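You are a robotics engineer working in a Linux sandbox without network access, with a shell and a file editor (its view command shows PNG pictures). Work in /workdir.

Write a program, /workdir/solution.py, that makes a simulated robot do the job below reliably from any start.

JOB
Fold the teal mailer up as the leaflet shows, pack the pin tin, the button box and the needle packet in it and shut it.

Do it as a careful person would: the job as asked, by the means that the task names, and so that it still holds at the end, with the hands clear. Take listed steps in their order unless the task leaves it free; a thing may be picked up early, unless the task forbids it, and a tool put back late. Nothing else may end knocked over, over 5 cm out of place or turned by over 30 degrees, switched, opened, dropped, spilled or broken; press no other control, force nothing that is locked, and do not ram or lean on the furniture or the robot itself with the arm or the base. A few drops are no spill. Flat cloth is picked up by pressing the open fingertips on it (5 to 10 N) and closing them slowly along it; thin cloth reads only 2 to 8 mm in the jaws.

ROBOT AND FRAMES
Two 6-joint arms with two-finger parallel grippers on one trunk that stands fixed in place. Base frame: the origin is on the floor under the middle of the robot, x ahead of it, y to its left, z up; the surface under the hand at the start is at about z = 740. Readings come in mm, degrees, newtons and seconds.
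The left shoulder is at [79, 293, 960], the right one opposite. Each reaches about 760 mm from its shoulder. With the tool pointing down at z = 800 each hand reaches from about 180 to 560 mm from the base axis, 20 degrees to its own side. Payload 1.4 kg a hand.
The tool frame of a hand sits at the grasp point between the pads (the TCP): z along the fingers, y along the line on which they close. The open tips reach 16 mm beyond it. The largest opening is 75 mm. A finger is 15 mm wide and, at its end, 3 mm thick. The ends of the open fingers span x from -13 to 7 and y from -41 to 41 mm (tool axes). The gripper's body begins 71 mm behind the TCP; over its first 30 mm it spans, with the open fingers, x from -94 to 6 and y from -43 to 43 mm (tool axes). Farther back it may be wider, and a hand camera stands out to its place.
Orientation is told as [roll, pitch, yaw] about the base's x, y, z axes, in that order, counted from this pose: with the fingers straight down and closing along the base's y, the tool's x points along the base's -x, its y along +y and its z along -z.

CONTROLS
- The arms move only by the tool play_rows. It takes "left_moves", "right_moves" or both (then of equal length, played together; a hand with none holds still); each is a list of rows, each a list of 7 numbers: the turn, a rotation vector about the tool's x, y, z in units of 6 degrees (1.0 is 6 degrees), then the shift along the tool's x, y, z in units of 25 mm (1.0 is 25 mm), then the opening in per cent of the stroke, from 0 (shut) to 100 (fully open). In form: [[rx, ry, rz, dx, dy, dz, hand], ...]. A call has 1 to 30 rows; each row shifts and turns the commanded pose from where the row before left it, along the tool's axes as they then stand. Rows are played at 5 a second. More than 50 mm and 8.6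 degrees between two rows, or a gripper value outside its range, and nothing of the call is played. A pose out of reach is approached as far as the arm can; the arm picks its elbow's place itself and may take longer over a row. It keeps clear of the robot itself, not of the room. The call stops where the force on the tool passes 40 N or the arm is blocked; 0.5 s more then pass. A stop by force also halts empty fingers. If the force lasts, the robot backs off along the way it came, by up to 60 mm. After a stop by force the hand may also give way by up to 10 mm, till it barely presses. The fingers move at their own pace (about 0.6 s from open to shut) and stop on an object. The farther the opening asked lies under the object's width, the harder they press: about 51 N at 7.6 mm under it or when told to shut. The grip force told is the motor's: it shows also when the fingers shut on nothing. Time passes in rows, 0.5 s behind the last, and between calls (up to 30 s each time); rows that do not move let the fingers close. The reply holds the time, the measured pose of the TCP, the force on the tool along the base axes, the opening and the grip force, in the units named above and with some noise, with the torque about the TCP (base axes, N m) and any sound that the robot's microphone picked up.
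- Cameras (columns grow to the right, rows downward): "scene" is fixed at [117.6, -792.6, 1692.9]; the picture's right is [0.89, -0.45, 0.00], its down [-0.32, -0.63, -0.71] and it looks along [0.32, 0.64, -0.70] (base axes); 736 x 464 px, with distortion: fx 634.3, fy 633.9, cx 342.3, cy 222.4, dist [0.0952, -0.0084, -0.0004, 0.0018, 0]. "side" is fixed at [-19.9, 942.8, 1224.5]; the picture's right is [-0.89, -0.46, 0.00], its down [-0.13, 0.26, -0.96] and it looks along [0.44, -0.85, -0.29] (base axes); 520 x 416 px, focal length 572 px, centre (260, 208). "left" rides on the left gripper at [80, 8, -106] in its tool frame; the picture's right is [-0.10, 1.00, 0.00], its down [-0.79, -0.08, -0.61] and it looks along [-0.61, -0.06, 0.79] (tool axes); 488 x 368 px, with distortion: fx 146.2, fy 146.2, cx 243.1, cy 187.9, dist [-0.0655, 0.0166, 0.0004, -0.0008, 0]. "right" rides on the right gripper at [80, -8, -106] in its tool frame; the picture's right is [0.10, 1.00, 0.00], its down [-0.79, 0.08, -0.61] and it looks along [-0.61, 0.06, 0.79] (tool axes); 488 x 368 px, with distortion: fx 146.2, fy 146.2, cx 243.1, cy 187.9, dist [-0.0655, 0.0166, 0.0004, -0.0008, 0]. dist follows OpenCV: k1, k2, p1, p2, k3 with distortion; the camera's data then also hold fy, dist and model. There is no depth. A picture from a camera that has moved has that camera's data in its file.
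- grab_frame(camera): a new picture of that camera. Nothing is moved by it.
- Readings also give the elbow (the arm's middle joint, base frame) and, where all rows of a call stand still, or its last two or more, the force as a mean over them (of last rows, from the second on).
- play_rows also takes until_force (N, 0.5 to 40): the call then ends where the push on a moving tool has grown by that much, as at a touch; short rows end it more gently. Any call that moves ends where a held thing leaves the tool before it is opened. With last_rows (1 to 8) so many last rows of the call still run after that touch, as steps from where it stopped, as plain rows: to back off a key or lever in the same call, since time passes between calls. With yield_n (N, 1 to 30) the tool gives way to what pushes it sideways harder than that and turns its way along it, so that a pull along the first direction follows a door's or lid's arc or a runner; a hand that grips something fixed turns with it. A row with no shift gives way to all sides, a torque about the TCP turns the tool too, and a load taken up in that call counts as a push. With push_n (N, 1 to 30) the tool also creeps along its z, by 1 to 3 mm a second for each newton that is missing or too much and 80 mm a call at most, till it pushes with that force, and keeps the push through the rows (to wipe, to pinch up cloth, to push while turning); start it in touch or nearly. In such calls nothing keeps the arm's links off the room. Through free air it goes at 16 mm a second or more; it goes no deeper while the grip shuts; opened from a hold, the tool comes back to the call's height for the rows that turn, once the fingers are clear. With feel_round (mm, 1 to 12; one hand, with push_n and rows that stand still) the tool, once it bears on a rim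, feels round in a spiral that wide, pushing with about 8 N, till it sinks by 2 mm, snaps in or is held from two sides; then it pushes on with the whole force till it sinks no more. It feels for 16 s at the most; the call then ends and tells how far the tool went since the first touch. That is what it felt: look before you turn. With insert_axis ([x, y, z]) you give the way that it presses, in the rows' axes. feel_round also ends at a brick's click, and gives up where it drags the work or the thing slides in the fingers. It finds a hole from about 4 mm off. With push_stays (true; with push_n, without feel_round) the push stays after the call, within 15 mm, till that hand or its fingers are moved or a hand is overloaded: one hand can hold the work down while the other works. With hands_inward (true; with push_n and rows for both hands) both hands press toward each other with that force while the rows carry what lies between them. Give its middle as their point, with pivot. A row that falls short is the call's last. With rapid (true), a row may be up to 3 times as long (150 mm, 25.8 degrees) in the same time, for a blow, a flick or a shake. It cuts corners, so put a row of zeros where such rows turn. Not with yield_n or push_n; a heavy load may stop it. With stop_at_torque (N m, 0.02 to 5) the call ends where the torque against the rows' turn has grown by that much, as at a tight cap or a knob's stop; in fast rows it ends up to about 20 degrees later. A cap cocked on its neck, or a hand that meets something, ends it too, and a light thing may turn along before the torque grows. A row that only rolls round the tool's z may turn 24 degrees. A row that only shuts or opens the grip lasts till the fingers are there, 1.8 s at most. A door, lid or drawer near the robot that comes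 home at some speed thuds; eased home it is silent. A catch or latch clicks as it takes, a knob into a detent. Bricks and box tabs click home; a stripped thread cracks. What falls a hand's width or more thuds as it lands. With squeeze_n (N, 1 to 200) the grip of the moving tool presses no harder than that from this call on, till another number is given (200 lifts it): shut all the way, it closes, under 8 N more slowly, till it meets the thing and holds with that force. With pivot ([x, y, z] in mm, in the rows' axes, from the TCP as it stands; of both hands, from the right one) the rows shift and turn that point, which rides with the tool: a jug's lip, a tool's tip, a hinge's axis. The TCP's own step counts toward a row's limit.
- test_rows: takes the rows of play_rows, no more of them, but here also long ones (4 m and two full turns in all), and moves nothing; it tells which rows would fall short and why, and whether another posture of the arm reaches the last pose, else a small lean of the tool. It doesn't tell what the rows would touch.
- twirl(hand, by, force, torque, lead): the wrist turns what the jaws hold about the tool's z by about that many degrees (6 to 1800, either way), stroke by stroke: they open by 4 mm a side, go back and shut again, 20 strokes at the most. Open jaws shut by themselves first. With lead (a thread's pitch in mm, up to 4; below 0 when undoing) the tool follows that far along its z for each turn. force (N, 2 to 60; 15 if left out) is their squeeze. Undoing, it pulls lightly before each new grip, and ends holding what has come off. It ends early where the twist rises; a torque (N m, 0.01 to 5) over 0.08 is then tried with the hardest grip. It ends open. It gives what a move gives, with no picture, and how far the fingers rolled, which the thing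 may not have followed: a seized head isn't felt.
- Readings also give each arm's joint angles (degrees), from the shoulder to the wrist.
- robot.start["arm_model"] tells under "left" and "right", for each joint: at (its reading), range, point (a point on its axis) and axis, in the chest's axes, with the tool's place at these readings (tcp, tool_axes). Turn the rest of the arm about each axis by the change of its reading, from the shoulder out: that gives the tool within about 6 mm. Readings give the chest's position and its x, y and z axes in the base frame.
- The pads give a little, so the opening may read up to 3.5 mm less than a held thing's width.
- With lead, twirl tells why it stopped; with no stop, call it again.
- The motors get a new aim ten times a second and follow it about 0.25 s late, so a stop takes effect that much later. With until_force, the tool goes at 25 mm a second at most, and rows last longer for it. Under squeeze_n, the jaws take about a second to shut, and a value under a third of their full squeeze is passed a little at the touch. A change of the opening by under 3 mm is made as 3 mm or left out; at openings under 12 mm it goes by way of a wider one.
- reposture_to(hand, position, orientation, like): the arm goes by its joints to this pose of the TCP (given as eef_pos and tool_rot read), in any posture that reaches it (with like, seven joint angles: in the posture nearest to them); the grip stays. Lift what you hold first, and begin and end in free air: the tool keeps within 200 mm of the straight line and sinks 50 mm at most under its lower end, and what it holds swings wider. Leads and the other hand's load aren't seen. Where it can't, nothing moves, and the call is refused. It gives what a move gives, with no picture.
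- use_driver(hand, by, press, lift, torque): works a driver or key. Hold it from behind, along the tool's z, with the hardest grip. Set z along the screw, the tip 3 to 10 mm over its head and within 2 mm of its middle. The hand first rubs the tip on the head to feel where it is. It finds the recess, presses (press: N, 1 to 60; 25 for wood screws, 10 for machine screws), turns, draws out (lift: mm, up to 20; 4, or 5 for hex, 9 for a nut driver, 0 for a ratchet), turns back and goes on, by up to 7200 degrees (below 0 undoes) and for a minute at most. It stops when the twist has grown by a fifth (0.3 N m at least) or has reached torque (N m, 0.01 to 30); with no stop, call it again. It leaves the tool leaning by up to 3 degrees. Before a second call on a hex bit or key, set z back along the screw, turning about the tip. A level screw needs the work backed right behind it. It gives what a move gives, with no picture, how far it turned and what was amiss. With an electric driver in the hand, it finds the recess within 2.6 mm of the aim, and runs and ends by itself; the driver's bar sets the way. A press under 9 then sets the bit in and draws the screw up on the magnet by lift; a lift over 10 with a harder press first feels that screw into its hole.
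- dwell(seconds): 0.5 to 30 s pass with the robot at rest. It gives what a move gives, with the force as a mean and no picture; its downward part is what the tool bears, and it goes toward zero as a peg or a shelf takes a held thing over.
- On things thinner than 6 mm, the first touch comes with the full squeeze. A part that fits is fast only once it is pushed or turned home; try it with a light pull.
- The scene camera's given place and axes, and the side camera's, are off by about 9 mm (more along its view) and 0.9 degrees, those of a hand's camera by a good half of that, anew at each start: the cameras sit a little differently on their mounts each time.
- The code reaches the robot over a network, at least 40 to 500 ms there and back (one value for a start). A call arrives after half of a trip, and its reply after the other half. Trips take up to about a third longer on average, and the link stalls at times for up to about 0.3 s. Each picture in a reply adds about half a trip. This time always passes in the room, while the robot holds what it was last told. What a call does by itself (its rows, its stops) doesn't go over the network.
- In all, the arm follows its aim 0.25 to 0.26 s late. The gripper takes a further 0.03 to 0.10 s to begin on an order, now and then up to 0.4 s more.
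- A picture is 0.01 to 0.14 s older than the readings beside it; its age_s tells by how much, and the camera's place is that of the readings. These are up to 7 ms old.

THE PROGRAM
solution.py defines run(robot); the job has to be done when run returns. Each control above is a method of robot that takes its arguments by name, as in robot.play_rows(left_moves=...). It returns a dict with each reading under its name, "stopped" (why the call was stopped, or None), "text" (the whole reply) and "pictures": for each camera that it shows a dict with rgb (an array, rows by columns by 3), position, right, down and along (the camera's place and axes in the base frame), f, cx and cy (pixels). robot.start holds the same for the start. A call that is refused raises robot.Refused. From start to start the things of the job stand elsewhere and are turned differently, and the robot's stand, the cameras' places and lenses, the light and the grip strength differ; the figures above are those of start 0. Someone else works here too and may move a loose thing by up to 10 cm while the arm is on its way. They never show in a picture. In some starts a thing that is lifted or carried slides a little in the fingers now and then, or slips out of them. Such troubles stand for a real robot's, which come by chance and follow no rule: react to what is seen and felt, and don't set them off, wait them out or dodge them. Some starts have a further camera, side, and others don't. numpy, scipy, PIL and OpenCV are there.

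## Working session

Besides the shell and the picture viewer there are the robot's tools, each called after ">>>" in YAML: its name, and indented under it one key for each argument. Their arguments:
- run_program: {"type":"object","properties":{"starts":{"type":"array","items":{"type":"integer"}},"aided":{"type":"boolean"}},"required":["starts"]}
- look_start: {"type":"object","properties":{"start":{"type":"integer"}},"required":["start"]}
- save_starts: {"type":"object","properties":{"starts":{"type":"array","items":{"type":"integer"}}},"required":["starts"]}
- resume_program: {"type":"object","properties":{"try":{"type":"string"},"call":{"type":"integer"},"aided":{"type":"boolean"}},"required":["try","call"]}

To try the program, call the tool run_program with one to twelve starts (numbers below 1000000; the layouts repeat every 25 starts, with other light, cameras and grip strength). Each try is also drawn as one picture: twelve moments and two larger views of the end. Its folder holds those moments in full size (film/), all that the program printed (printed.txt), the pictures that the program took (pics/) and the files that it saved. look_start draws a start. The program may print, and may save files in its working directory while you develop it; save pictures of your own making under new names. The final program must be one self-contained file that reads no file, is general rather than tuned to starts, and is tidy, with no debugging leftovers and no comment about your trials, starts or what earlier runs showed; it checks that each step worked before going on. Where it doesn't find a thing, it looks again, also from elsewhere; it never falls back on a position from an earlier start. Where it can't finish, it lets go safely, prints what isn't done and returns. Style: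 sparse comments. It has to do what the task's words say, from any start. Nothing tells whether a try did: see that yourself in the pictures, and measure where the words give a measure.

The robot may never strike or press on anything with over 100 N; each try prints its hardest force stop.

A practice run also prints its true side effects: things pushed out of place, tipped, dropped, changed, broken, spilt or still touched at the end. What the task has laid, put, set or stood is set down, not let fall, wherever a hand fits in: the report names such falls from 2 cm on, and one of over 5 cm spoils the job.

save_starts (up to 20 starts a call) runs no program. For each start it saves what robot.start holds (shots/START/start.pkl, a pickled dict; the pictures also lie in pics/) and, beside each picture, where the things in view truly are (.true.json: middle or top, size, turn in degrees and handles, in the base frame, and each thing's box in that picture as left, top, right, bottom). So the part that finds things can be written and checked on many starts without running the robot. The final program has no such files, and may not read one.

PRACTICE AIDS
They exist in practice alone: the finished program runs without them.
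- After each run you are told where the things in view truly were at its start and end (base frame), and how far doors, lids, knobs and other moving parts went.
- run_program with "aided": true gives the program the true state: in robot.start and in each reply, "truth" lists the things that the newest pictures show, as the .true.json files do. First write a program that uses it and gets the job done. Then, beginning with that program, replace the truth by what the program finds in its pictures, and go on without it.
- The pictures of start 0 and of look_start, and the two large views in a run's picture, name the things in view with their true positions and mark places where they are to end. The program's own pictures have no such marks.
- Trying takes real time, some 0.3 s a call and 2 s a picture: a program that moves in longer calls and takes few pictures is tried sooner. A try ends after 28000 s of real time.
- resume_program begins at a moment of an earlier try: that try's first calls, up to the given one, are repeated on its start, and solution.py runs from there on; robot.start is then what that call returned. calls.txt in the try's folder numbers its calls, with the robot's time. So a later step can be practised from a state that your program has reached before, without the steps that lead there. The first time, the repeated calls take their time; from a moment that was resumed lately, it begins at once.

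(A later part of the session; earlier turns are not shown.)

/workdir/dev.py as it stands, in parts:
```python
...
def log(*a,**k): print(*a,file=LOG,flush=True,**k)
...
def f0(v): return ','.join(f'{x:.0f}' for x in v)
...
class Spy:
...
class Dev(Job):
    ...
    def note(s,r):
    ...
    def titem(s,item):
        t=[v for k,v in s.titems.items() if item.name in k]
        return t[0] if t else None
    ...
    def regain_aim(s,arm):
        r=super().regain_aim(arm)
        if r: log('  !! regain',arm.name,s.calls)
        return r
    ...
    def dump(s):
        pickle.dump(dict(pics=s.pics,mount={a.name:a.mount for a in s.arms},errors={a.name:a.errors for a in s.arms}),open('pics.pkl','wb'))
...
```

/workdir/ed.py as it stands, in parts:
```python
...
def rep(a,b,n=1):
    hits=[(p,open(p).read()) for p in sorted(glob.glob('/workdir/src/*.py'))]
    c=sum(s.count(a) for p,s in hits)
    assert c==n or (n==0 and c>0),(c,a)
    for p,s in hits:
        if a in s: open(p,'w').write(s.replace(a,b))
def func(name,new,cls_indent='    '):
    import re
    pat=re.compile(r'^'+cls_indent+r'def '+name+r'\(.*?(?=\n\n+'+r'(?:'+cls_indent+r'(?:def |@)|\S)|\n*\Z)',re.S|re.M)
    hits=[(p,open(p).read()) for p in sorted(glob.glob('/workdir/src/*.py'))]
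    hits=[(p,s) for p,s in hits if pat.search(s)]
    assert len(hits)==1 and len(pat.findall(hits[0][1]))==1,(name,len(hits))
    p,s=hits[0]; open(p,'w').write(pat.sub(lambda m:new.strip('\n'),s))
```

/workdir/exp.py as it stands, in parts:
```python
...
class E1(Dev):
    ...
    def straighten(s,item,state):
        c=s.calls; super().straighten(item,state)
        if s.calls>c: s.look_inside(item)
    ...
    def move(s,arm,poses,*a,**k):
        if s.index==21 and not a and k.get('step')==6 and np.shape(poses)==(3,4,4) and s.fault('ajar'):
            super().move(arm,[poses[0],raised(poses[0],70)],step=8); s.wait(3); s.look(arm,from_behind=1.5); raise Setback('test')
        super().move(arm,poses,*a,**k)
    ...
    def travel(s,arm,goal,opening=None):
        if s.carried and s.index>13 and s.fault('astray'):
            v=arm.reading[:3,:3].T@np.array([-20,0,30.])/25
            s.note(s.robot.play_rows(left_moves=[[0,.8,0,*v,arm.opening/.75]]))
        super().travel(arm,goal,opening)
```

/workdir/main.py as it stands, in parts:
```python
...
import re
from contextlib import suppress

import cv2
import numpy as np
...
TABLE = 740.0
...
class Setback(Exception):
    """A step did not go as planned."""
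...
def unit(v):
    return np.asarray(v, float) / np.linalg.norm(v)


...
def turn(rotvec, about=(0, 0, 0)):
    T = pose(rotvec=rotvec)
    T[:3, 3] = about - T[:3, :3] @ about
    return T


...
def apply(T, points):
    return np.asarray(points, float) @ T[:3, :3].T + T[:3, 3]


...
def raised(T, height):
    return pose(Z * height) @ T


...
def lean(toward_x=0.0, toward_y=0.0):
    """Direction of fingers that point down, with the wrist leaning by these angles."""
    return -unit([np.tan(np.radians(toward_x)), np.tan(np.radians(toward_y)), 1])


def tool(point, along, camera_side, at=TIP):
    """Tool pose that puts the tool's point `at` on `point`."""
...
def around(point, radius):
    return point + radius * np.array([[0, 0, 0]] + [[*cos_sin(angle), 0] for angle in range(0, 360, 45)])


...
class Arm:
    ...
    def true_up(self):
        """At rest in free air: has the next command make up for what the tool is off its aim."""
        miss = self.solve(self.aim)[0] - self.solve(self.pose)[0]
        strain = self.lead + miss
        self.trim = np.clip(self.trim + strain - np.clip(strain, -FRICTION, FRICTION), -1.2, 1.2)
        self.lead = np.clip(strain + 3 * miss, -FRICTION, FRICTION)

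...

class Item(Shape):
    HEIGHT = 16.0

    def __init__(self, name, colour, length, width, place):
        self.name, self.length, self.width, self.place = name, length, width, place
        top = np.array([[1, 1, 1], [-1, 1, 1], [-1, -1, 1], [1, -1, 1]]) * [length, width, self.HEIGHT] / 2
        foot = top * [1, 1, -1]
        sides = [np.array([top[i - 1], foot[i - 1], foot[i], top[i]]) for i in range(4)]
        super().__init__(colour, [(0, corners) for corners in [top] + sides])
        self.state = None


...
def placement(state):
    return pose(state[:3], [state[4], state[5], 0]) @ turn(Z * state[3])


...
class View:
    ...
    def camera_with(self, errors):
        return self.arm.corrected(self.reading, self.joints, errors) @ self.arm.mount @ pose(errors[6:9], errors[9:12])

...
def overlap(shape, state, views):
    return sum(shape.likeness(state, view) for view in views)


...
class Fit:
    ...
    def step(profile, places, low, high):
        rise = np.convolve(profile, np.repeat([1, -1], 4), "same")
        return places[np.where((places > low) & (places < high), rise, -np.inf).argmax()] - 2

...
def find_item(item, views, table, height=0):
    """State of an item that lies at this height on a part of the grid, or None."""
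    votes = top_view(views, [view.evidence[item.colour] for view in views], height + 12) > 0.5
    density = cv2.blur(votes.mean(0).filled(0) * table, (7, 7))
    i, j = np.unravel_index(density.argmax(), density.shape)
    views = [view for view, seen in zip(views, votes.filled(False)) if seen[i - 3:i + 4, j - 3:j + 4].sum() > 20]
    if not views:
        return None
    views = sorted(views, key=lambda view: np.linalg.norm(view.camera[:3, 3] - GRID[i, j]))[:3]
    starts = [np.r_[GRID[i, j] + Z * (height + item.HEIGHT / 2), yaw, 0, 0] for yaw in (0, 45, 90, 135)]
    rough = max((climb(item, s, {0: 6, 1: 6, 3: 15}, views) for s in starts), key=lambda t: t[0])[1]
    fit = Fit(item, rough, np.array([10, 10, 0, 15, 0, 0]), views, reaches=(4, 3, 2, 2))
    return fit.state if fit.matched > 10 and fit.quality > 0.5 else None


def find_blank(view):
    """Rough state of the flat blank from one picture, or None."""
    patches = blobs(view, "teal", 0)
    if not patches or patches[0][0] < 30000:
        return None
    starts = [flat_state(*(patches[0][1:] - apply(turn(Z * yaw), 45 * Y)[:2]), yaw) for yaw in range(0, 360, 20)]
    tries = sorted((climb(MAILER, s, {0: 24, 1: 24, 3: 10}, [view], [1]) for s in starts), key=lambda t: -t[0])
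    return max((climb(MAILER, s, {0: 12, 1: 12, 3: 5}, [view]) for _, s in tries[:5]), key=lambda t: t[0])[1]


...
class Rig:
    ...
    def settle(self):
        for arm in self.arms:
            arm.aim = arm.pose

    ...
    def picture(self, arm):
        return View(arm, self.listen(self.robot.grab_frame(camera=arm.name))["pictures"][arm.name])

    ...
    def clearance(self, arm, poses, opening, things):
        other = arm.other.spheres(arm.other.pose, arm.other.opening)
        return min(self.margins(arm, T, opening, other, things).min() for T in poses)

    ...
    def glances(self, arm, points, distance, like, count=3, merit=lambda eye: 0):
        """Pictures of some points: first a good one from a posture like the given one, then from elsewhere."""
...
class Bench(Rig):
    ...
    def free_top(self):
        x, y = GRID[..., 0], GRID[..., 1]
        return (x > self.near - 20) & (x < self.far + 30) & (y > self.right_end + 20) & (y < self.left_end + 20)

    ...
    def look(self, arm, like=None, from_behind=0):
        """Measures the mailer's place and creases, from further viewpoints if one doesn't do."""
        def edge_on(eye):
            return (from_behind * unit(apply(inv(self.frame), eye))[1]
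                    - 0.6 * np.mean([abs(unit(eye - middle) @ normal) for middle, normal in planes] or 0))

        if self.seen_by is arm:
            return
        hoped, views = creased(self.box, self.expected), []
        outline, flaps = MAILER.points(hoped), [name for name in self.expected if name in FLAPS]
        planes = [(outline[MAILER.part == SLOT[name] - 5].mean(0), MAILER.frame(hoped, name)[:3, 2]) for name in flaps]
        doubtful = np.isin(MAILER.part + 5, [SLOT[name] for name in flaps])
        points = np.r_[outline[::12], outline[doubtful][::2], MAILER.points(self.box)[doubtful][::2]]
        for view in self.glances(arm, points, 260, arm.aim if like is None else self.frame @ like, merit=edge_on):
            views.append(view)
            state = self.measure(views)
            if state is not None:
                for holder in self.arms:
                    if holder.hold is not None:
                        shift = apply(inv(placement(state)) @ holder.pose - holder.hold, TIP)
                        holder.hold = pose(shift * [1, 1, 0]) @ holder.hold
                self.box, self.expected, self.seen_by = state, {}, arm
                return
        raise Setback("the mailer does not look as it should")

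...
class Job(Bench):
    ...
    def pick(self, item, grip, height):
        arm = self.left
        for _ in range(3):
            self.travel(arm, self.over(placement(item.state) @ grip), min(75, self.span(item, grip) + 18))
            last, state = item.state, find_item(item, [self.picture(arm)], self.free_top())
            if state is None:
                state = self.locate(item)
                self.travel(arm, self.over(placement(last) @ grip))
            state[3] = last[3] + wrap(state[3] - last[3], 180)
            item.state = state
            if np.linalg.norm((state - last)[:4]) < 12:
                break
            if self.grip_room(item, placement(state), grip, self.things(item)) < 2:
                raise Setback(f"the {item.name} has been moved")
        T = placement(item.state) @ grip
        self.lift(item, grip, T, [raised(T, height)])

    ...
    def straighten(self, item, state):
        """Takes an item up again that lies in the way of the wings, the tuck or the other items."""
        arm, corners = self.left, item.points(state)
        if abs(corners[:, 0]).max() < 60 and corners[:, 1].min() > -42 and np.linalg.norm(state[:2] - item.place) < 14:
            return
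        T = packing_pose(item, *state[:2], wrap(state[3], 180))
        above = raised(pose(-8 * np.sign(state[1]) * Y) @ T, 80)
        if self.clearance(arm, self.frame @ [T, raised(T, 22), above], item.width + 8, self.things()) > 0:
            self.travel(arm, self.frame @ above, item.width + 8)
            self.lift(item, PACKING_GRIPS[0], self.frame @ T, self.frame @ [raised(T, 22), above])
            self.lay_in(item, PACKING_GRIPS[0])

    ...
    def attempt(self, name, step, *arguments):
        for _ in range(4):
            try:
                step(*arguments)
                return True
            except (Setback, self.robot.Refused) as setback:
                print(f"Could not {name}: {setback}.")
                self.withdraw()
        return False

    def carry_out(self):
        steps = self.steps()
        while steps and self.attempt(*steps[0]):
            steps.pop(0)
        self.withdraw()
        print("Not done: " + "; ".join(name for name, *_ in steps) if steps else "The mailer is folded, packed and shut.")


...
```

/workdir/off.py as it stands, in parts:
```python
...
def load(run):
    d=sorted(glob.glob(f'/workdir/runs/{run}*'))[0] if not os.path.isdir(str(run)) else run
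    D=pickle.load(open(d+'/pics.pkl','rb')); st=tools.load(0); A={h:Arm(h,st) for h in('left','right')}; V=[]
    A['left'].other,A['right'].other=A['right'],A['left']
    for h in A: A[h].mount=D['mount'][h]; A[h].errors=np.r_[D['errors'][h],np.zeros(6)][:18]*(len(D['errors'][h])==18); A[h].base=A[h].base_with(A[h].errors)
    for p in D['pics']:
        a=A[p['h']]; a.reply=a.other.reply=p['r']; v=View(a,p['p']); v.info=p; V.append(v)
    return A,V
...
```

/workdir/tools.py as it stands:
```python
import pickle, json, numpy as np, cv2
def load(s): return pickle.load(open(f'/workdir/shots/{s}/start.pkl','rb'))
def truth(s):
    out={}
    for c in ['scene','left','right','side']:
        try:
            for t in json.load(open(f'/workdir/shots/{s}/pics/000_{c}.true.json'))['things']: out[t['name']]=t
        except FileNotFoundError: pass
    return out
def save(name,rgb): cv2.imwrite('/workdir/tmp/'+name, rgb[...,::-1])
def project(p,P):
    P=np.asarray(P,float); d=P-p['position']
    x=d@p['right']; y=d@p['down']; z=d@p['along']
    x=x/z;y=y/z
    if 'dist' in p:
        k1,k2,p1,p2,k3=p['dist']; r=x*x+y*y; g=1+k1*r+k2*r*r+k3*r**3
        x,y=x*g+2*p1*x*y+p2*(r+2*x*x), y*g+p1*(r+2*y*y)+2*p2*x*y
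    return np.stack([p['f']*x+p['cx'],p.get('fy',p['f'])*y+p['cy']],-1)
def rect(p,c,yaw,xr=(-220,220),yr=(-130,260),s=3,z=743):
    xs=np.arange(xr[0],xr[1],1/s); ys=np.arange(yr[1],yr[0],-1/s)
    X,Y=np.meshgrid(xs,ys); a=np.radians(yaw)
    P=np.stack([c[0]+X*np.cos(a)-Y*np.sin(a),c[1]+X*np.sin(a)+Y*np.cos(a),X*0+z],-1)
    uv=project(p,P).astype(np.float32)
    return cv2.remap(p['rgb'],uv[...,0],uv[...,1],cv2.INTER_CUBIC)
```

```bash
cd /workdir; cat dev.py exp.py tmp/lay1.py; cat build.sh sol; grep -n -E 'FAULT|!!|locate|pick|item' runs/091_start139/log.txt | sed -n 1,60p | cut -c1-160
```

```text
import sys,pickle,time,copy,traceback,glob,os; sys.path.insert(0,'/workdir')
import main
from main import *
np.set_printoptions(precision=1,suppress=True,linewidth=220)
LOG=open('log.txt','w'); TRACE=open('trace.txt','w'); MOVES=[]
def log(*a,**k): print(*a,file=LOG,flush=True,**k)
main.print=lambda *a:log('!!',*a)
def f0(v): return ','.join(f'{x:.0f}' for x in v)
TNAME={'front wall':'front','back wall':'back','lid':'lid','tuck flap':'tuck'}
for n,s in(('left',-1),('right',1)):
    for a,b in(('front ear','front ear'),('back ear','back ear'),('outer wall','outer wall'),('wall top','wall top'),('inner wall','inner wall'),('lid wing','wing')): TNAME[f'{n} {a}']=(b,s)
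def short(k): return k if isinstance(k,str) else k[0][0]+k[0].split()[-1][:3]+'-+'[k[1]>0]
class Spy:
    def __init__(s,robot,g): s.robot=robot; s.g=g
    def __getattr__(s,k):
        f=getattr(s.robot,k)
        if k in('play_rows','dwell'): s.g.calls+=1
        return f
    def grab_frame(s,**k):
        s.g.calls+=1; r=s.robot.grab_frame(**k); s.g.spy({'t':s.g.t,**r}); return r
class Dev(Job):
    def __init__(s,robot):
        s.calls=0; s.truth=flat_state(0,0,0); s.titems={}; s.pics=[]; s.tilt=0; s.age=np.zeros(22); s.aided='truth' in robot.start; s.fmax=0
        super().__init__(Spy(robot,s)); s.note(robot.start)
    def note(s,r):
        s.spy(r)
        if 'left the tool' in (r.get('stopped') or ''): log('  left',s.calls)
        elif r.get('stopped') or 'out of reach' in r['text']: log('   STOP',s.calls,[l[:260] for l in r['text'].split('\n') if 'reach' in l or 'stop' in l or 'short' in l],'qL',f0(np.delete(r['left_joint angles'],2)),'qR',f0(np.delete(r['right_joint angles'],2)))
        for l in r['text'].split('\n'):
            if 'heard' in l: log('   ',s.calls,l[:80])
        s.fmax=max(s.fmax,*[np.linalg.norm(r[h+'_contact_force']) for h in('left','right')])
        super().note(r)
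        if s.box is not None: s.trace()
        return r
    def trace(s):
        fr=[f.name+':'+str(f.lineno) for f in traceback.extract_stack() if f.filename.endswith('main.py') and f.name not in('play','move','work','note','jaws','move_both','wait','approach')][-1]
        out=f'{s.calls} {fr}'; B=inv(s.frame); last=s.__dict__.setdefault('last',{})
        for a in s.arms:
            p=apply(B@a.pose,TIP); k=last.get(a.name)
            if k is None or np.linalg.norm(k[:3]-p)>1 or abs(k[3]-a.width)>.6 or (s.__dict__.get('verbose') is a):
                out+=f" {a.name[0]} {f0(p)} d{f0(p-apply(B@a.aim,TIP))} F{f0(B[:3,:3]@a.reply[a.name+'_contact_force'])} w{a.width:.1f}"+(f" g{a.reply[a.name+'_finger_force']:.0f}" if 5<a.width<22 else ''); last[a.name]=np.r_[p,a.width]
        if s.aided:
            old=last.setdefault('truth',s.truth.copy())
            for k,i in SLOT.items():
                if abs(s.truth[i]-old[i])>(.9 if k[0]=='wall top' else 2): out+=f' {short(k)}={s.truth[i]:.0f}'; old[i]=s.truth[i]
            if np.abs(s.truth-old)[:4].max()>1 or abs(s.tilt-last.get('tilt',0))>1: old[:4]=s.truth[:4]; last['tilt']=s.tilt; out+=' box'+f0([*apply(B,s.truth[:3])[:2],wrap(s.truth[3]-s.box[3]),s.tilt])
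        print(out,file=TRACE,flush=True)
    def spy(s,r):
        for t in r.get('truth',[]):
            if t['name']=='teal mailer': s.truth[[0,1,3]]=*t['centre'][:2],t['yaw']; s.tilt=t['tilt']; s.age[0]=r['t']
            elif t['name'][12:] in TNAME: k=SLOT[TNAME[t['name'][12:]]]; s.truth[k]=t['now']; s.age[k]=r['t']
            elif 'teal' not in t['name']: s.titems[t['name']]=(*t['centre'],t.get('yaw'),t.get('tilt'))
    @property
    def t(s): return s.left.reply['t']
    def picture(s,arm):
        v=super().picture(arm); r={k:x for k,x in arm.reply.items() if k not in('truth','text','pictures')}
        s.pics.append(dict(h=arm.name,r=r,p=v.lens,errors=arm.errors.copy(),truth=s.truth.copy(),age=s.t-s.age,items=dict(s.titems),box=None if s.box is None else s.box.copy(),expected=dict(s.expected),locked=dict(s.locked),call=s.calls)); return v
    def place(s):
        e=wrap(s.box-s.truth)[[0,1,3]]
        return f0(s.box[[0,1,3]])+(' err %.1f,%.1f,%.1f'%tuple(e) if s.aided else '')
    def look(s,arm,like=None,**k):
        if s.seen_by is arm: return
        n=len(s.pics); old=s.box.copy(); exp=dict(s.expected)
        try: super().look(arm,like,**k)
        finally:
            out=[]
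            for k,i in SLOT.items():
                fresh=s.aided and s.t-s.age[i]<1
                if k in exp or abs(s.box[i]-old[i])>5 or (fresh and abs(s.box[i]-s.truth[i])>6): out.append(f'{short(k)} {s.box[i]:.0f}'+(f'/{s.truth[i]:.0f}' if fresh else ''))
            log(f'  look {arm.name[0]} #{n}'+'+'*(len(s.pics)-n-1),s.place(),f'mv {np.hypot(*(s.box-old)[:2]):.0f}',*out)
    def find_blank_again(s,arm): super().find_blank_again(arm); log('  blank',s.place())
    def carry(s,arm,place): log('  carry',arm.name[0],f0(place)); super().carry(arm,place)
    def push(s,*a): lag=super().push(*a); log(f'  push lag {lag:.1f}'); return lag
    def check_grip(s,arm):
        if not 1<arm.width<4.5: log('  width',arm.width)
        super().check_grip(arm)
    def titem(s,item):
        t=[v for k,v in s.titems.items() if item.name in k]
        return t[0] if t else None
    def ierr(s,item):
        t=s.titem(item)
        if item.state is None: return 'none'
        return f0(item.state[[0,1,3]])+(' err %.1f,%.1f,%.0f z%.0f tilt%.0f'%(item.state[0]-t[0],item.state[1]-t[1],wrap(item.state[3]-t[3],180),t[2],t[4] or 0) if t else '')
    def check_hold(s,item,grip):
        if item.state is not None: log('  pick',item.name[:3],s.ierr(item),'w',s.left.width)
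        super().check_hold(item,grip)
    def register(s,view):
        r=super().register(view)
        if r is None: log('  register none')
        return r
    def locate(s,item):
        st=super().locate(item); old,item.state=item.state,st
        log('  locate',item.name[:3],s.ierr(item),'in box',f0(apply(inv(s.frame),st[:3]))); item.state=old; return st
    def regain_aim(s,arm):
        r=super().regain_aim(arm)
        if r: log('  !! regain',arm.name,s.calls)
        return r
    def look_inside(s,item):
        r=super().look_inside(item); t=s.titem(item)
        log('  inside',item.name[:3],r[0],'?' if r[1] is None else f0(r[1][:2]),'/',f0(apply(inv(placement(s.truth)),t[:3]))+' y%.0f t%.0f'%(wrap(t[3]-s.truth[3],180),t[4] or 0) if t else ''); return r
    def survey(s):
        super().survey(); log('  survey',s.place(),'table',f0([s.near,np.median(s.far),s.left_end,s.right_end]),*[s.ierr(i) for i in s.items],sep=' | ')
    def dump(s):
        pickle.dump(dict(pics=s.pics,mount={a.name:a.mount for a in s.arms},errors={a.name:a.errors for a in s.arms}),open('pics.pkl','wb'))
    def attempt(s,name,step,*args):
        s.save(); log(f'[{s.index}] {name} t={s.t:.0f} call={s.calls} F{s.fmax:.0f}'); s.fmax=0; s.index+=1
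        if s.index>s.until: raise KeyboardInterrupt
        return super().attempt(name,step,*args)
    def withdraw(s):
        s.fails+=1
        if s.fails>s.patience: raise KeyboardInterrupt
        super().withdraw()
    def save(s):
        d={k:v for k,v in s.__dict__.items() if k not in('robot','pics','until','patience','fails')}
        if s.index>5: d['sightings']=[]
        if s.index>0:
            keep=[a.reply for a in s.arms]
            for a in s.arms: a.reply={k:x for k,x in a.reply.items() if k!='pictures'}
            ev=[(v,v.evidence,v.rgb,v.yellowness) for v,*_ in s.sightings]
            for v,*_ in ev: v.evidence=v.rgb=v.yellowness=None
            pickle.dump(d,open(f'state{s.index:02d}.pkl','wb'))
            for v,a,b,c in ev: v.evidence,v.rgb,v.yellowness=a,b,c
            for a,r in zip(s.arms,keep): a.reply=r
    def steps(s): return super().steps()[s.index:]
def dev_run(robot,resume=None,until=99,patience=99,cls=None):
    cls=cls or Dev
    if resume and robot.start['t']>1:
        for name,k in resume:
            d=pickle.load(open(glob.glob(f'/workdir/runs/{name}*')[0]+f'/state{k:02d}.pkl','rb'))
            if np.allclose(d['left'].reply['left_eef_pos']+d['left'].reply['right_eef_pos'],robot.start['left_eef_pos']+robot.start['right_eef_pos'],atol=1.5) and abs(d['left'].reply['t']-robot.start['t'])<40: break
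        else: log('no state matches')
        g=cls.__new__(cls); g.__dict__.update(d); g.robot=Spy(robot,g); g.pics=[]; g.__dict__.setdefault('berth',5); g.__dict__.setdefault('carried',None); g.__dict__.setdefault('platform',np.array([186.,872])); [setattr(a,'place',b) for a,b in zip(g.items,((-30.5,-18),(26.5,-18),(-1,26)))]
    else: g=cls(robot); g.index=0
    g.until,g.patience,g.fails=until,patience,0
    try: g.carry_out()
    except KeyboardInterrupt: log('cut at',g.t,g.calls)
    except Exception: log(traceback.format_exc())
    g.dump()
from dev import *
import tools
def layout(robot):
    c=[t['centre'] for t in robot.start['truth'] if t['name']=='teal mailer'][0]
    return min(range(25),key=lambda n:np.linalg.norm(np.subtract(tools.truth(n)['teal mailer']['centre'],c)))
FAULTS={}
class E1(Dev):
    def __init__(s,robot):
        s.faults=set(FAULTS.get(layout(robot),'').split()); super().__init__(robot)
    def fault(s,k):
        if k in s.faults: s.faults.remove(k); log('  FAULT',k); return True
    def pinch_side(s,arm):
        if s.fault('spring'+arm.name[0]): return s.work(arm,astride(arm.side,80))
        super().pinch_side(arm)
    def jaws(s,arm,opening,rest=3):
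        if opening==9.6 and s.fault('wide'+arm.name[0]): opening=12
        super().jaws(arm,opening,rest)
    def lay_in(s,item,grip):
        p=item.place
        if item.name[0]=='b' and s.fault('offset'): item.place=(p[0]+11,p[1])
        try: super().lay_in(item,grip)
        finally: item.place=p
    def straighten(s,item,state):
        c=s.calls; super().straighten(item,state)
        if s.calls>c: s.look_inside(item)
    def work(s,arm,poses,*a,**k):
        if s.index==21 and a and np.ndim(a[0]) and list(a[0])==[42,55] and s.fault('shut'):
            super().work(arm,[wedge(1,21,45,42),wedge(1,21,58,55),wedge(1,40,45,72),backed(wedge(1,60,40,72),50)],[42,55,72,72],step=8)
            s.wait(3); s.look(arm); raise Setback('test')
        super().work(arm,poses,*a,**k)
    def slip(s):
        o=s.left.opening; Dev.jaws(s,s.left,o+14,rest=3); Dev.jaws(s,s.left,o,rest=3)
    def bring(s,item,grip,T):
        k={'p':'pin','b':'but','n':'nee'}[item.name[0]]; ph='park' if s.index<6 else 'pack'
        if s.fault(f'{ph}0{k}'): s.slip()
        elif s.fault(f'{ph}1{k}'): s.travel(s.left,raised(blend(s.left.aim,T,.6),15)); s.slip()
        elif s.fault(f'{ph}2{k}'): s.travel(s.left,T); s.slip()
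        super().bring(item,grip,T)
    def tuck_in(s,arm):
        super().tuck_in(arm)
    def move(s,arm,poses,*a,**k):
        if s.index==21 and not a and k.get('step')==6 and np.shape(poses)==(3,4,4) and s.fault('ajar'):
            super().move(arm,[poses[0],raised(poses[0],70)],step=8); s.wait(3); s.look(arm,from_behind=1.5); raise Setback('test')
        super().move(arm,poses,*a,**k)
    def set_down(s,item,grip,path):
        k={'p':'pin','b':'but','n':'nee'}[item.name[0]]; ph='park' if s.index<6 else 'pack'
        if s.fault(f'{ph}3{k}'):
            s.move(s.left,path[0],step=12); raise Setback('test')
        super().set_down(item,grip,path)
    def travel(s,arm,goal,opening=None):
        if s.carried and s.index>13 and s.fault('astray'):
            v=arm.reading[:3,:3].T@np.array([-20,0,30.])/25
            s.note(s.robot.play_rows(left_moves=[[0,.8,0,*v,arm.opening/.75]]))
        super().travel(arm,goal,opening)
import sys,os; sys.path.insert(0,'/workdir'); os.chdir('/workdir/tmp')
from dev import *
import glob
def load(name,k,cls=Dev):
    d=pickle.load(open(glob.glob(f'/workdir/runs/{name}*')[0]+f'/state{k:02d}.pkl','rb'))
    g=cls.__new__(cls); g.__dict__.update(d); return g
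if __name__=='__main__':
    g=load('079_start45',5)
    print([f0(i.state[[0,1,3]]) for i in g.items], g.near,g.left_end,g.right_end, np.unique(g.far))
    left,right=g.arms
    plans = [(right, tuck_lift_path(8)[1::3] + [behind(225, 75, 55), behind(250, 69, 63), lid_grip(5, 27),
                                                    lid_grip(154, 75)], 20, PIN_FOR_BACK),
                 (left, [PIN_FOR_BACK, before(100, 44, 62), front_grip(30), front_grip(90)], 30, lid_grip(88, 50)),
                 (left, [before(75, 50, 52), front_push(150)[0]], 0, PIN_FOR_FRONT),
                 (right, [PIN_FOR_FRONT, backed(PIN_FOR_FRONT, 130)], 0, front_push(90)[0]),
                 (left, [wall_grip(1, 10)], 30, None)]
    for b in (g.box,flat_state(460,-70,171),flat_state(470,-203,188),flat_state(434,-116,178)):
        g.box=b
        p,gain=g.best_place(plans,180,allowed=g.confined); print(b[[0,1,3]],p,gain,g.confined(p))
        loose, cloud = cKDTree(g.loose_points()), apply(inv(g.frame), MAILER.points(g.box)[::3])
        for place in (p,):
            frame = placement(flat_state(*place)); print(' ',place,g.box_margins(cloud,frame))
            for arm, poses, opening, other in plans:
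                other = arm.other.spheres(g.home_pose(arm.other) if other is None else frame @ other, 3)
                print('    ',arm.name,np.min([g.margins(arm, frame @ T, opening, other, loose) for T in poses],0))
#!/bin/bash
cat /workdir/src/[a-z]_*.py > /workdir/main.py
#!/bin/bash
printf "import sys; sys.path.insert(0,'/workdir')\nfrom dev import *\ndef run(robot): dev_run(robot,$1)\n" > /workdir/solution.py; /workdir/build.sh
4:  pick pin 680,243,-6 err 5.9,-1.4,-1 z748 tilt0 w 33.3
6:  pick but 470,155,-4 err 2.5,-0.9,1 z748 tilt0 w 32.6
8:  pick nee 611,155,80 err 5.1,-2.7,-1 z748 tilt0 w 60.7
60:  pick pin 595,234,1 err 5.5,-1.5,1 z748 tilt0 w 33.3
64:  pick but 435,181,-0 err 2.9,1.6,-0 z748 tilt0 w 32.6
68:  pick nee 373,240,-0 err 0.6,0.1,-0 z748 tilt0 w 24.8
69:  FAULT pack1nee
70:!! Could not pack the needle packet: the fingers do not hold the needle packet.
73:  locate nee 328,163,118 err 0.2,10.3,-0 z753 tilt90 in box 156,37,6
74:  locate nee 332,158,-58 err 4.2,4.5,4 z753 tilt90 in box 150,34,6
75:  pick nee 332,158,122 err 1.2,2.5,1 z753 tilt90 w 20.7
76:!! Could not pack the needle packet: the fingers do not hold the needle packet.
78:  locate nee 325,151,-55 err -6.5,-4.3,4 z753 tilt90 in box 143,45,6
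79:  pick nee 325,151,125 err -0.5,-0.3,-2 z753 tilt90 w 20.7
80:!! Could not pack the needle packet: the fingers do not hold the needle packet.
82:  locate nee 317,150,-42 err -7.8,-0.7,11 z753 tilt90 in box 144,52,6
83:  locate nee 320,146,-52 err -4.8,-5.3,1 z753 tilt90 in box 139,49,6
84:  pick nee 320,146,128 err 2.2,0.7,-2 z753 tilt90 w 20.7
85:!! Could not pack the needle packet: the fingers do not hold the needle packet.
86:!! Not done: pack the needle packet; fold the right wing; fold the left wing; fold the tuck; shut the lid
```

```bash
cd /workdir; cat ed.py remeasure.py; python - <<'E'
from ed import *
rep('''class Item(Shape):
    HEIGHT = 16.0

    def __init__(self, name, colour, length, width, place):
        self.name, self.length, self.width, self.place = name, length, width, place
        top = np.array([[1, 1, 1], [-1, 1, 1], [-1, -1, 1], [1, -1, 1]]) * [length, width, self.HEIGHT] / 2
        foot = top * [1, 1, -1]
        sides = [np.array([top[i - 1], foot[i - 1], foot[i], top[i]]) for i in range(4)]
        super().__init__(colour, [(0, corners) for corners in [top] + sides])
        self.state = None
''','''class Block(Shape):
    def __init__(self, colour, length, width, height):
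        self.length, self.width, self.height = length, width, height
        top = np.array([[1, 1, 1], [-1, 1, 1], [-1, -1, 1], [1, -1, 1]]) * [length, width, height] / 2
        foot = top * [1, 1, -1]
        sides = [np.array([top[i - 1], foot[i - 1], foot[i], top[i]]) for i in range(4)]
        super().__init__(colour, [(0, corners) for corners in [top] + sides])


class Item(Block):
    HEIGHT = 16.0

    def __init__(self, name, colour, length, width, place):
        super().__init__(colour, length, width, self.HEIGHT)
        self.name, self.place, self.state = name, place, None
        self.on_edge = Block(colour, length, self.HEIGHT, width)
''',1)
rep("Z * (height + item.HEIGHT / 2), yaw, 0, 0] for yaw in (0, 45, 90, 135)]","Z * (height + item.height / 2), yaw, 0, 0] for yaw in (0, 45, 90, 135)]",1)
E
./build.sh
```

```text
import glob
def rep(a,b,n=1):
    hits=[(p,open(p).read()) for p in sorted(glob.glob('/workdir/src/*.py'))]
    c=sum(s.count(a) for p,s in hits)
    assert c==n or (n==0 and c>0),(c,a)
    for p,s in hits:
        if a in s: open(p,'w').write(s.replace(a,b))
def func(name,new,cls_indent='    '):
    import re
    pat=re.compile(r'^'+cls_indent+r'def '+name+r'\(.*?(?=\n\n+'+r'(?:'+cls_indent+r'(?:def |@)|\S)|\n*\Z)',re.S|re.M)
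    hits=[(p,open(p).read()) for p in sorted(glob.glob('/workdir/src/*.py'))]
    hits=[(p,s) for p,s in hits if pat.search(s)]
    assert len(hits)==1 and len(pat.findall(hits[0][1]))==1,(name,len(hits))
    p,s=hits[0]; open(p,'w').write(pat.sub(lambda m:new.strip('\n'),s))
from off import *
def remeasure(run,idx,upd={},show=True):
    A,V=load(run); g=Job.__new__(Job); out=[]
    for i in idx:
        ii=i if isinstance(i,tuple) else (i,)
        for j in ii: V[j].camera=V[j].camera_with(V[j].info['errors'])
        v=V[ii[0]]; g.box=v.info['box'].copy(); g.locked=v.info.get('locked',{}); g.expected=v.info['expected']|upd; t0=time.time(); s=g.measure([V[j] for j in ii]); t=V[ii[-1]].info['truth']
        if s is None: print(i,'none'); continue
        print(i,v.info['h'][0],'err',wrap(s-t)[[0,1,3]],*[f"{short(k)} {s[j]:.0f}/{t[j]:.0f}{'?' if v.info['age'][j]>1 else ''}" for k,j in SLOT.items() if k in g.expected or k in('back','lid')],f'{time.time()-t0:.1f}s'); out.append((v,s))
    return out
if __name__=='__main__': remeasure(sys.argv[1],[eval(a) for a in sys.argv[2:]])
```

```bash
cd /workdir; cat off.py; cat > tmp/edge1.py <<'E'
import sys; sys.path.insert(0,'/workdir')
from off import *
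its=[Item("pin tin", "red", 56, 34, 0), Item("button box", "yellow", 52, 34, 0),Item("needle packet", "blue", 62, 26, 0)]
for run in sys.argv[1:]:
    A,V=load(run); print(run)
    for i,v in enumerate(V):
        if i<45: continue
        v.camera=v.camera_with(v.info['errors'])
        for it in its:
            t=[x for k,x in v.info['items'].items() if it.name in k][0]
            if 748.5<t[2]<752.5 : continue
            if it.name[0]!='n' and i%3: continue
            top=np.hypot(GRID[...,0]-t[0],GRID[...,1]-t[1])<60
            a,b=find_item(it,[v],top),find_item(it.on_edge,[v],top)
            if a is None and b is None: continue
            d=v.camera[:3,3]-t[:3]
            def s(sh,st):
                if st is None: return '   -'
                f=Fit(sh,st,np.array([10,10,0,15,0,0]),[v],reaches=(2,)); return f'{overlap(sh,st,[v]):.0f} q{f.quality:.2f} n{f.matched} e{np.hypot(*(st[:2]-t[:2])):.0f}'
            print(i,it.name[:3],f'tilt{t[4]:.0f} d{np.linalg.norm(d):.0f} el{np.degrees(np.arcsin(unit(d)[2])):.0f}',s(it,a),'|',s(it.on_edge,b))
E
python tmp/edge1.py 091_start139 091_start134 | cut -c1-120
```

```text
import sys,os,glob,pickle; sys.path.insert(0,'/workdir'); os.chdir('/workdir/tmp')
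from dev import *
import tools
def load(run):
    d=sorted(glob.glob(f'/workdir/runs/{run}*'))[0] if not os.path.isdir(str(run)) else run
    D=pickle.load(open(d+'/pics.pkl','rb')); st=tools.load(0); A={h:Arm(h,st) for h in('left','right')}; V=[]
    A['left'].other,A['right'].other=A['right'],A['left']
    for h in A: A[h].mount=D['mount'][h]; A[h].errors=np.r_[D['errors'][h],np.zeros(6)][:18]*(len(D['errors'][h])==18); A[h].base=A[h].base_with(A[h].errors)
    for p in D['pics']:
        a=A[p['h']]; a.reply=a.other.reply=p['r']; v=View(a,p['p']); v.info=p; V.append(v)
    return A,V
def sheet(ims,name,cols=3,scale=1):
    ims=[cv2.resize(np.uint8(i),None,fx=scale,fy=scale,interpolation=cv2.INTER_AREA if scale<1 else cv2.INTER_CUBIC) for i in ims]; ims+=[ims[0]*0]*(-len(ims)%cols)
    cv2.imwrite('/workdir/tmp/'+name,np.vstack([np.hstack(ims[i:i+cols]) for i in range(0,len(ims),cols)])[...,::-1])
def draw(v,shape,state,col=(255,255,0),im=None,s=1):
    im=cv2.resize(np.uint8(v.rgb),None,fx=s,fy=s,interpolation=cv2.INTER_CUBIC) if im is None else im
    m,px,ch=v.render(shape,state); px=(px+.5)*s-.5
    for i in ch: cv2.line(im,tuple(np.int32(px[i]*16)),tuple(np.int32(px[shape.next[i]]*16)),col,1,cv2.LINE_AA,4)
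    return im

def survey(run):
    A,V=load(run); g=Job.__new__(Job); g.arms=g.left,g.right=[A['left'],A['right']]; g.box=None; g.sightings=[]; g.rests=0; g.settle=lambda:None
    for v in V: v.camera=v.camera_with(v.arm.errors); g.sight_blank(v)
    for a in g.arms: a.tip_in_camera=find_fingertips(a,[v for v in V if v.arm is a])
    g.box=calibrate(g.arms,g.sightings)
    for v in V: v.camera=v.camera_with(v.arm.errors)
    return g,V
def saved(n):
    box,V=pickle.load(open(f'/workdir/tmp/sv_start{n}.pkl','rb')); out=[]
    for v in V:
        v.arm.reply=v.info['r']; w=View(v.arm,v.lens); w.info=v.info; out.append(w)
    return box,out
091_start139
45 pin tilt13 d141 el35 701 q0.56 n29 e82 | 777 q0.52 n29 e73
46 nee tilt0 d359 el48 785 q1.00 n46 e2 | 779 q1.00 n46 e4
48 but tilt0 d180 el52 2077 q1.00 n45 e3 |    -
48 nee tilt0 d144 el79 3140 q0.88 n21 e2 |    -
49 nee tilt0 d162 el60 3473 q0.98 n40 e2 |    -
51 nee tilt0 d316 el50 1041 q1.00 n56 e4 | 1037 q1.00 n56 e3
53 nee tilt0 d376 el54 1748 q0.98 n48 e1 | 1609 q0.67 n30 e4
54 nee tilt0 d183 el51 1207 q0.98 n45 e2 |    -
56 nee tilt90 d275 el64    - | 1252 q1.00 n42 e2
57 nee tilt90 d273 el51 1210 q0.52 n14 e9 | 1582 q0.86 n24 e3
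59 nee tilt90 d259 el60 851 q0.60 n38 e10 | 1426 q1.00 n60 e1
60 nee tilt90 d189 el47    - | 778 q0.98 n63 e1
61 nee tilt90 d237 el55    - | 607 q0.91 n29 e1
62 nee tilt90 d259 el63 540 q0.59 n24 e6 | 664 q1.00 n44 e1
63 nee tilt90 d342 el63 392 q0.76 n41 e4 | 462 q0.98 n55 e0
64 nee tilt90 d202 el43    - | 1056 q1.00 n65 e1
65 nee tilt90 d264 el71 409 q0.73 n24 e8 | 518 q0.90 n36 e2
66 nee tilt90 d297 el81 428 q0.69 n33 e3 | 629 q1.00 n34 e1
67 nee tilt90 d201 el42    - | 1039 q1.00 n65 e1
68 nee tilt90 d231 el65    - | 899 q0.98 n49 e2
69 nee tilt90 d276 el66 398 q0.53 n21 e8 | 506 q0.81 n35 e4
70 nee tilt90 d203 el42    - | 1162 q1.00 n52 e1
71 nee tilt90 d242 el60    - | 670 q1.00 n46 e2
72 nee tilt90 d238 el62    - | 614 q0.81 n35 e1
73 nee tilt90 d203 el79    - | 1629 q1.00 n26 e2
74 nee tilt90 d277 el52 1495 q0.77 n33 e7 | 1547 q0.88 n35 e3
091_start134
46 nee tilt0 d306 el53 1177 q1.00 n56 e3 | 1158 q1.00 n56 e1
47 nee tilt0 d418 el50 244 q0.98 n44 e1 | 247 q0.98 n44 e3
48 but tilt0 d192 el49 1193 q0.98 n43 e4 |    -
48 nee tilt0 d204 el45 1289 q0.98 n49 e2 | 1239 q0.86 n42 e3
52 nee tilt0 d193 el47 1028 q1.00 n46 e3 |    -
56 nee tilt90 d221 el89 822 q0.56 n14 e6 | 913 q0.88 n15 e3
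57 nee tilt90 d199 el42 1420 q0.60 n27 e11 | 1540 q0.98 n40 e6
58 nee tilt90 d185 el47    - | 806 q1.00 n44 e4
59 nee tilt90 d236 el55 551 q0.56 n29 e12 | 721 q1.00 n50 e4
60 nee tilt90 d178 el49    - | 942 q0.89 n48 e3
61 nee tilt90 d236 el61    - | 627 q1.00 n45 e4
62 nee tilt90 d321 el71 342 q0.82 n32 e1 | 400 q1.00 n36 e1
63 nee tilt90 d186 el46    - | 809 q0.96 n53 e4
64 nee tilt90 d244 el79 432 q0.72 n33 e6 | 577 q1.00 n37 e2
66 nee tilt90 d187 el46    - | 765 q1.00 n65 e4
67 nee tilt90 d245 el61    - | 652 q1.00 n65 e4
68 nee tilt90 d263 el66 556 q0.63 n33 e6 | 607 q0.98 n55 e2
69 nee tilt90 d423 el46 433 q0.78 n36 e6 | 491 q1.00 n46 e0
70 nee tilt90 d186 el46    - | 786 q0.98 n64 e3
71 nee tilt90 d238 el81    - | 820 q0.89 n34 e2
72 nee tilt90 d256 el44 689 q0.89 n42 e10 | 716 q1.00 n47 e5
```

```bash
cd /workdir; python - <<'E'
from ed import *
rep('''def find_blank(view):''','''def find_either_way(item, view, table):
    """The item's shape, flat or on its edge, and its state; both are None if it doesn't show."""
    fits = [(shape, find_item(shape, [view], table)) for shape in (item, item.on_edge)]
    return max([fit for fit in fits if fit[1] is not None], default=(None, None),
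               key=lambda fit: overlap(*fit, [view]) * (1.03 if fit[0] is item else 1))


def find_blank(view):''',1)
func('locate','''
    def search(self, item):
        """Looks about the table for an item, then closely from above. Returns its shape and state."""
        arm = self.left
        places = [] if item.state is None else [item.state[:3]]
        for place in places + [[self.near + 170, self.left_end - y, TABLE] for y in (130, 380)]:
            for view in self.glances(arm, around(place, 60), 270, arm.aim, 2):
                shape, state = find_either_way(item, view, self.free_top())
                if shape:
                    view, = self.glances(arm, around(state[:3], 40), 220, arm.aim, 1,
                                         lambda eye: 2 * unit(eye - state[:3])[2])
                    closer = find_either_way(item, view, self.free_top())
                    return closer if closer[0] else (shape, state)
        raise Setback(f"the {item.name} is not to be seen")

    def tip_over(self, item, state):
        """Lays an item that stands on its edge flat, by a rising push near its top."""
        things, options = self.things(item), []
        for yaw, way, leaning in product((0, 180), (1, -1), (10, 25, 40)):
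            top = raised(placement(state), item.width / 2) @ turn(Z * yaw)
            stroke = [top @ tool([0, way * y, z], lean(leaning, 0), X) for y, z in ((-24, 40), (-24, -15), (6, 0), (6, 40))]
            landing = apply(top, 30 * way * Y)
            room = min(self.clearance(self.left, stroke, 0, things), things.query(landing)[0] - 15,
                       landing[0] - self.near - 20, self.left_end - landing[1] - 20)
            options.append((min(room, 30) - leaning / 15, stroke))
        stroke = max(options, key=lambda option: option[0])[1]
        self.travel(self.left, stroke[0], 0)
        self.move(self.left, stroke[1], step=12)
        self.left.true_up()
        self.move(self.left, stroke[2:], step=6)

    def locate(self, item):
        for _ in range(3):
            shape, state = self.search(item)
            if shape is item:
                return state
            self.tip_over(item, state)
        raise Setback(f"the {item.name} does not lie flat")
''')
rep('''            last, state = item.state, find_item(item, [self.picture(arm)], self.free_top())
            if state is None:
''','''            last, (shape, state) = item.state, find_either_way(item, self.picture(arm), self.free_top())
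            if shape is not item:
''',1)
rep("from contextlib import suppress\n","from contextlib import suppress\nfrom itertools import product\n",1)
E
./build.sh; tail -3 runs/091_start139/calls.txt runs/091_start134/calls.txt | cut -c1-200; grep -n '^\[16\]' -A6 runs/091_start139/log.txt | cut -c1-160
```

```text
66:[16] pack the needle packet t=1001 call=407 F3
67-  look l #52+ 381,13,95 err 0.6,0.0,0.2 mv 3
68-  pick nee 373,240,-0 err 0.6,0.1,-0 z748 tilt0 w 24.8
69-  FAULT pack1nee
70-!! Could not pack the needle packet: the fingers do not hold the needle packet.
71-  look l #55 379,11,95 err -1.5,-2.0,-0.2 mv 3
72-  inside nee False ? / 144,40,12 y23 t90tail: option used in invalid context -- 3
```

```bash
cd /workdir; python - <<'E'
from ed import *
rep("self.name, self.place, self.state = name, place, None","self.name, self.place, self.state, self.retakes = name, place, None, 0",1)
rep('''        if state is not None:
            self.straighten(item, state)''','''        if state is not None and item.retakes < 2:
            self.straighten(item, state)''',1)
rep('''            self.travel(arm, self.frame @ above, item.width + 8)
''','''            item.retakes += 1
            self.travel(arm, self.frame @ above, item.width + 8)
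''',1)
rep('''        for _ in range(4):
            try:
                step(''','''        for _ in range(6):
            try:
                step(''',1)
E
./build.sh; for s in 134 139; do tail -n 2 runs/091_start$s/calls.txt | cut -c1-150; done
cat >> exp.py <<'E'
def late_run(robot,run,k,until):
    d=pickle.load(open(glob.glob(f'/workdir/runs/{run}*')[0]+f'/state{k:02d}.pkl','rb'))
    g=E1.__new__(E1); g.__dict__.update(d); g.robot=Spy(robot,g); g.pics=[]; g.faults=set()
    old=g.items; g.items=[Item(i.name,i.colour,i.length,i.width,i.place) for i in old]
    g.note(robot.start)
    for a in g.arms: a.command=a.reading; a.opening=a.width
    g.settle(); g.seen_by=None
    g.until,g.patience,g.fails=until,4,0
    try: g.carry_out()
    except KeyboardInterrupt: log('cut at',g.t,g.calls)
    except Exception: log(traceback.format_exc())
    g.dump()
E
python - <<'E'
import re
s=open('/workdir/dev.py').read()
s=s.replace("    def regain_aim(s,arm):","    def tip_over(s,item,state):\n        log('  tip over',item.name[:3],f0(state[[0,1,3]]),s.titem(item)); super().tip_over(item,state)\n    def regain_aim(s,arm):",1)
open('/workdir/dev.py','w').write(s)
E
cat > solution.py <<'E'
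import sys; sys.path.insert(0,'/workdir')
from exp import *
def run(robot):
    late_run(robot,'091_start139' if robot.start['t']<1e9 and abs(robot.start['left_eef_pos'][1]-LEFT139)<3 else '091_start134',16,17)
E
python - <<'E'
import pickle,sys
sys.path.insert(0,'/workdir')
for s in (134,139):
    D=pickle.load(open(f'/workdir/runs/091_start{s}/pics.pkl','rb')); print(D['pics'][-1]['r']['right_eef_pos'])
E
```

```text
498 1178.3 s play_rows
499 1179.3 s play_rows
500 1209.7 s play_rows
501 1210.8 s play_rows
[327.5, -428.2, 922.3]
[330.0, -326.2, 920.4]
```

```bash
cd /workdir; cat > solution.py <<'E'
import sys; sys.path.insert(0,'/workdir')
from exp import *
def run(robot):
    late_run(robot,'091_start139' if robot.start['right_eef_pos'][1]>-380 else '091_start134',16,17)
E
python -c "
import ast;ast.parse(open('/workdir/main.py').read())"; ls runs | tail -n 3
```

```text
091_start137
091_start138
091_start139
```

>>> resume_program:
  try: "091_start139"
  call: 501
  aided: true

```text
start 139: the program crashed; ended at 1211 s after 0 calls; force stops 0; side effects: none; picture: runs/092_start139/film.png
truly, at the start (base frame, mm): teal mailer middle [503.0, -93.0, 741.0], turned 42.0 degrees; pin tin middle [673.0, 245.0, 748.0], turned 175.0 degrees; teal mailer inside top [500.0, -90.0, 743.0], turned 42.0 degrees; button box middle [468.0, 155.0, 748.0], turned 175.0 degrees; needle packet middle [606.0, 157.0, 748.0], turned -99.0 degrees; teal mailer tuck flap middle [360.0, 68.0, 741.0], turned to -0.0 degrees (shut 90.0, open 0.0); teal mailer left back ear middle [384.0, -102.0, 741.0], turned to 0.0 degrees (shut 90.0, open 0.0); teal mailer left lid wing middle [341.0, -41.0, 741.0], turned to 0.0 degrees (shut 90.0, open 0.0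); teal mailer right lid wing middle [470.0, 75.0, 741.0], turned to 0.0 degrees (shut 90.0, open 0.0); teal mailer left inner wall middle [378.0, -203.0, 741.0], turned to -0.0 degrees (shut 90.0, open 0.0); teal mailer left wall top middle [401.0, -184.0, 741.0], turned to -0.0 degrees (shut 90.0, open 0.0); teal mailer lid middle [405.0, 17.0, 741.0], turned to -0.0 degrees (shut 90.0, open 0.0); teal mailer left outer wall middle [424.0, -163.0, 741.0], turned to -0.0 degrees (shut 90.0, open 0.0); teal mailer back wall middle [453.0, -37.0, 741.0], turned to -0.0 degrees (shut 90.0, open 0.0); teal mailer left front ear middle [480.0, -210.0, 741.0], turned to -0.0 degrees (shut 90.0, open 0.0); teal mailer right back ear middle [525.0, 25.0, 741.0], turned to 0.0 degrees (shut 90.0, open 0.0)
truly, at the end (base frame, mm): teal mailer middle [380.0, 12.0, 741.0], turned 95.0 degrees; pin tin middle [403.0, -17.0, 751.0], turned 95.0 degrees; teal mailer inside top [376.0, 12.0, 743.0], turned 95.0 degrees; button box middle [400.0, 37.0, 751.0], turned 95.0 degrees; needle packet middle [318.0, 145.0, 753.0], turned -50.0 degrees; ribbon reel middle [404.0, -445.0, 778.0], turned 0.0 degrees; teal mailer right lid wing middle [296.0, 92.0, 830.0], turned to -0.7 degrees (shut 90.0, open 0.0); ribbon reel middle [458.0, -445.0, 778.0], turned 0.0 degrees; teal mailer right wall top middle [374.0, 87.0, 796.0], turned to 92.9 degrees (shut 90.0, open 0.0); teal mailer right outer wall middle [373.0, 90.0, 769.0], turned to 89.5 degrees (shut 90.0, open 0.0); teal mailer right back ear middle [347.0, 84.0, 768.0], turned to 89.4 degrees (shut 90.0, open 0.0); teal mailer right inner wall middle [374.0, 83.0, 769.0], turned to 86.3 degrees (shut 90.0, open 0.0); teal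 mailer right front ear middle [400.0, 89.0, 767.0], turned to 89.4 degrees (shut 90.0, open 0.0); ribbon reel middle [512.0, -445.0, 778.0], turned 0.0 degrees; teal mailer left lid wing middle [311.0, -81.0, 830.0], turned to 0.1 degrees (shut 90.0, open 0.0); reel holder middle [512.0, -445.0, 747.0], turned 0.0 degrees
truly, parts that move: teal mailer tuck flap turns from 90 (shut) to 0 (open) degrees: -0 at the start, -0 to 5.5 on the way, 0.4 at the end; teal mailer left back ear turns from 90 (shut) to 0 (open) degrees: 0 at the start, -55.2 to 150.9 on the way, 89.4 at the end; teal mailer left lid wing turns from 90 (shut) to 0 (open) degrees: 0 at the start, -0.1 to 0.4 on the way, 0.1 at the end; teal mailer right lid wing turns from 90 (shut) to 0 (open) degrees: 0 at the start, -0.7 to 0.6 on the way, -0.7 at the end; teal mailer left inner wall turns from 90 (shut) to 0 (open) degrees: -0 at the start, -0 to 112.2 on the way, 87 at the end; teal mailer left wall top turns from 90 (shut) to 0 (open) degrees: -0 at the start, -0.2 to 99.1 on the way, 92.3 at the end; teal mailer lid turns from 90 (shut) to 0 (open) degrees: -0 at the start, -78.4 to 35.1 on the way, -41.4 at the end; teal mailer left outer wall turns from 90 (shut) to 0 (open) degrees: -0 at the start, -0.1 to 90.5 on the way, 89.5 at the end
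Traceback (most recent call last):
  File "solution.py", line 4, in run
    late_run(robot,'091_start139' if robot.start['right_eef_pos'][1]>-380 else '091_start134',16,17)
    ~~~~~~~~^^^^^^^^^^^^^^^^^^^^^^^^^^^^^^^^^^^^^^^^^^^^^^^^^^^^^^^^^^^^^^^^^^^^^^^^^^^^^^^^^^^^^^^^
  File "/workdir/exp.py", line 59, in late_run
    g.note(robot.start)
    ~~~~~~^^^^^^^^^^^^^
  File "/workdir/dev.py", line 33, in note
    if s.box is not None: s.trace()
                          ~~~~~~~^^
  File "/workdir/dev.py", line 36, in trace
    fr=[f.name+':'+str(f.lineno) for f in traceback.extract_stack() if f.filename.endswith('main.py') and f.name not in('play','move','work','note','jaws','move_both','wait','approach')][-1]
       ~~~~~~~~~~~~~~~~~~~~~~~~~~~~~~~~~~~~~~~~~~~~~~~~~~~~~~~~~~~~~~~~~~~~~~~~~~~~~~~~~~~~~~~~~~~~~~~~~~~~~~~~~~~~~~~~~~~~~~~~~~~~~~~~~~~~~~~~~~~~~~~~~~~~~~~~~~~~~~~~~~~~~~~~~~~~~~~~~~~^^^^
IndexError: list index out of range
```

```bash
cd /workdir; sed -i 's/^    g.note(robot.start)$/    Rig.note(g,robot.start)/' exp.py; grep -n "Rig.note" exp.py
```

```text
59:    Rig.note(g,robot.start)
```

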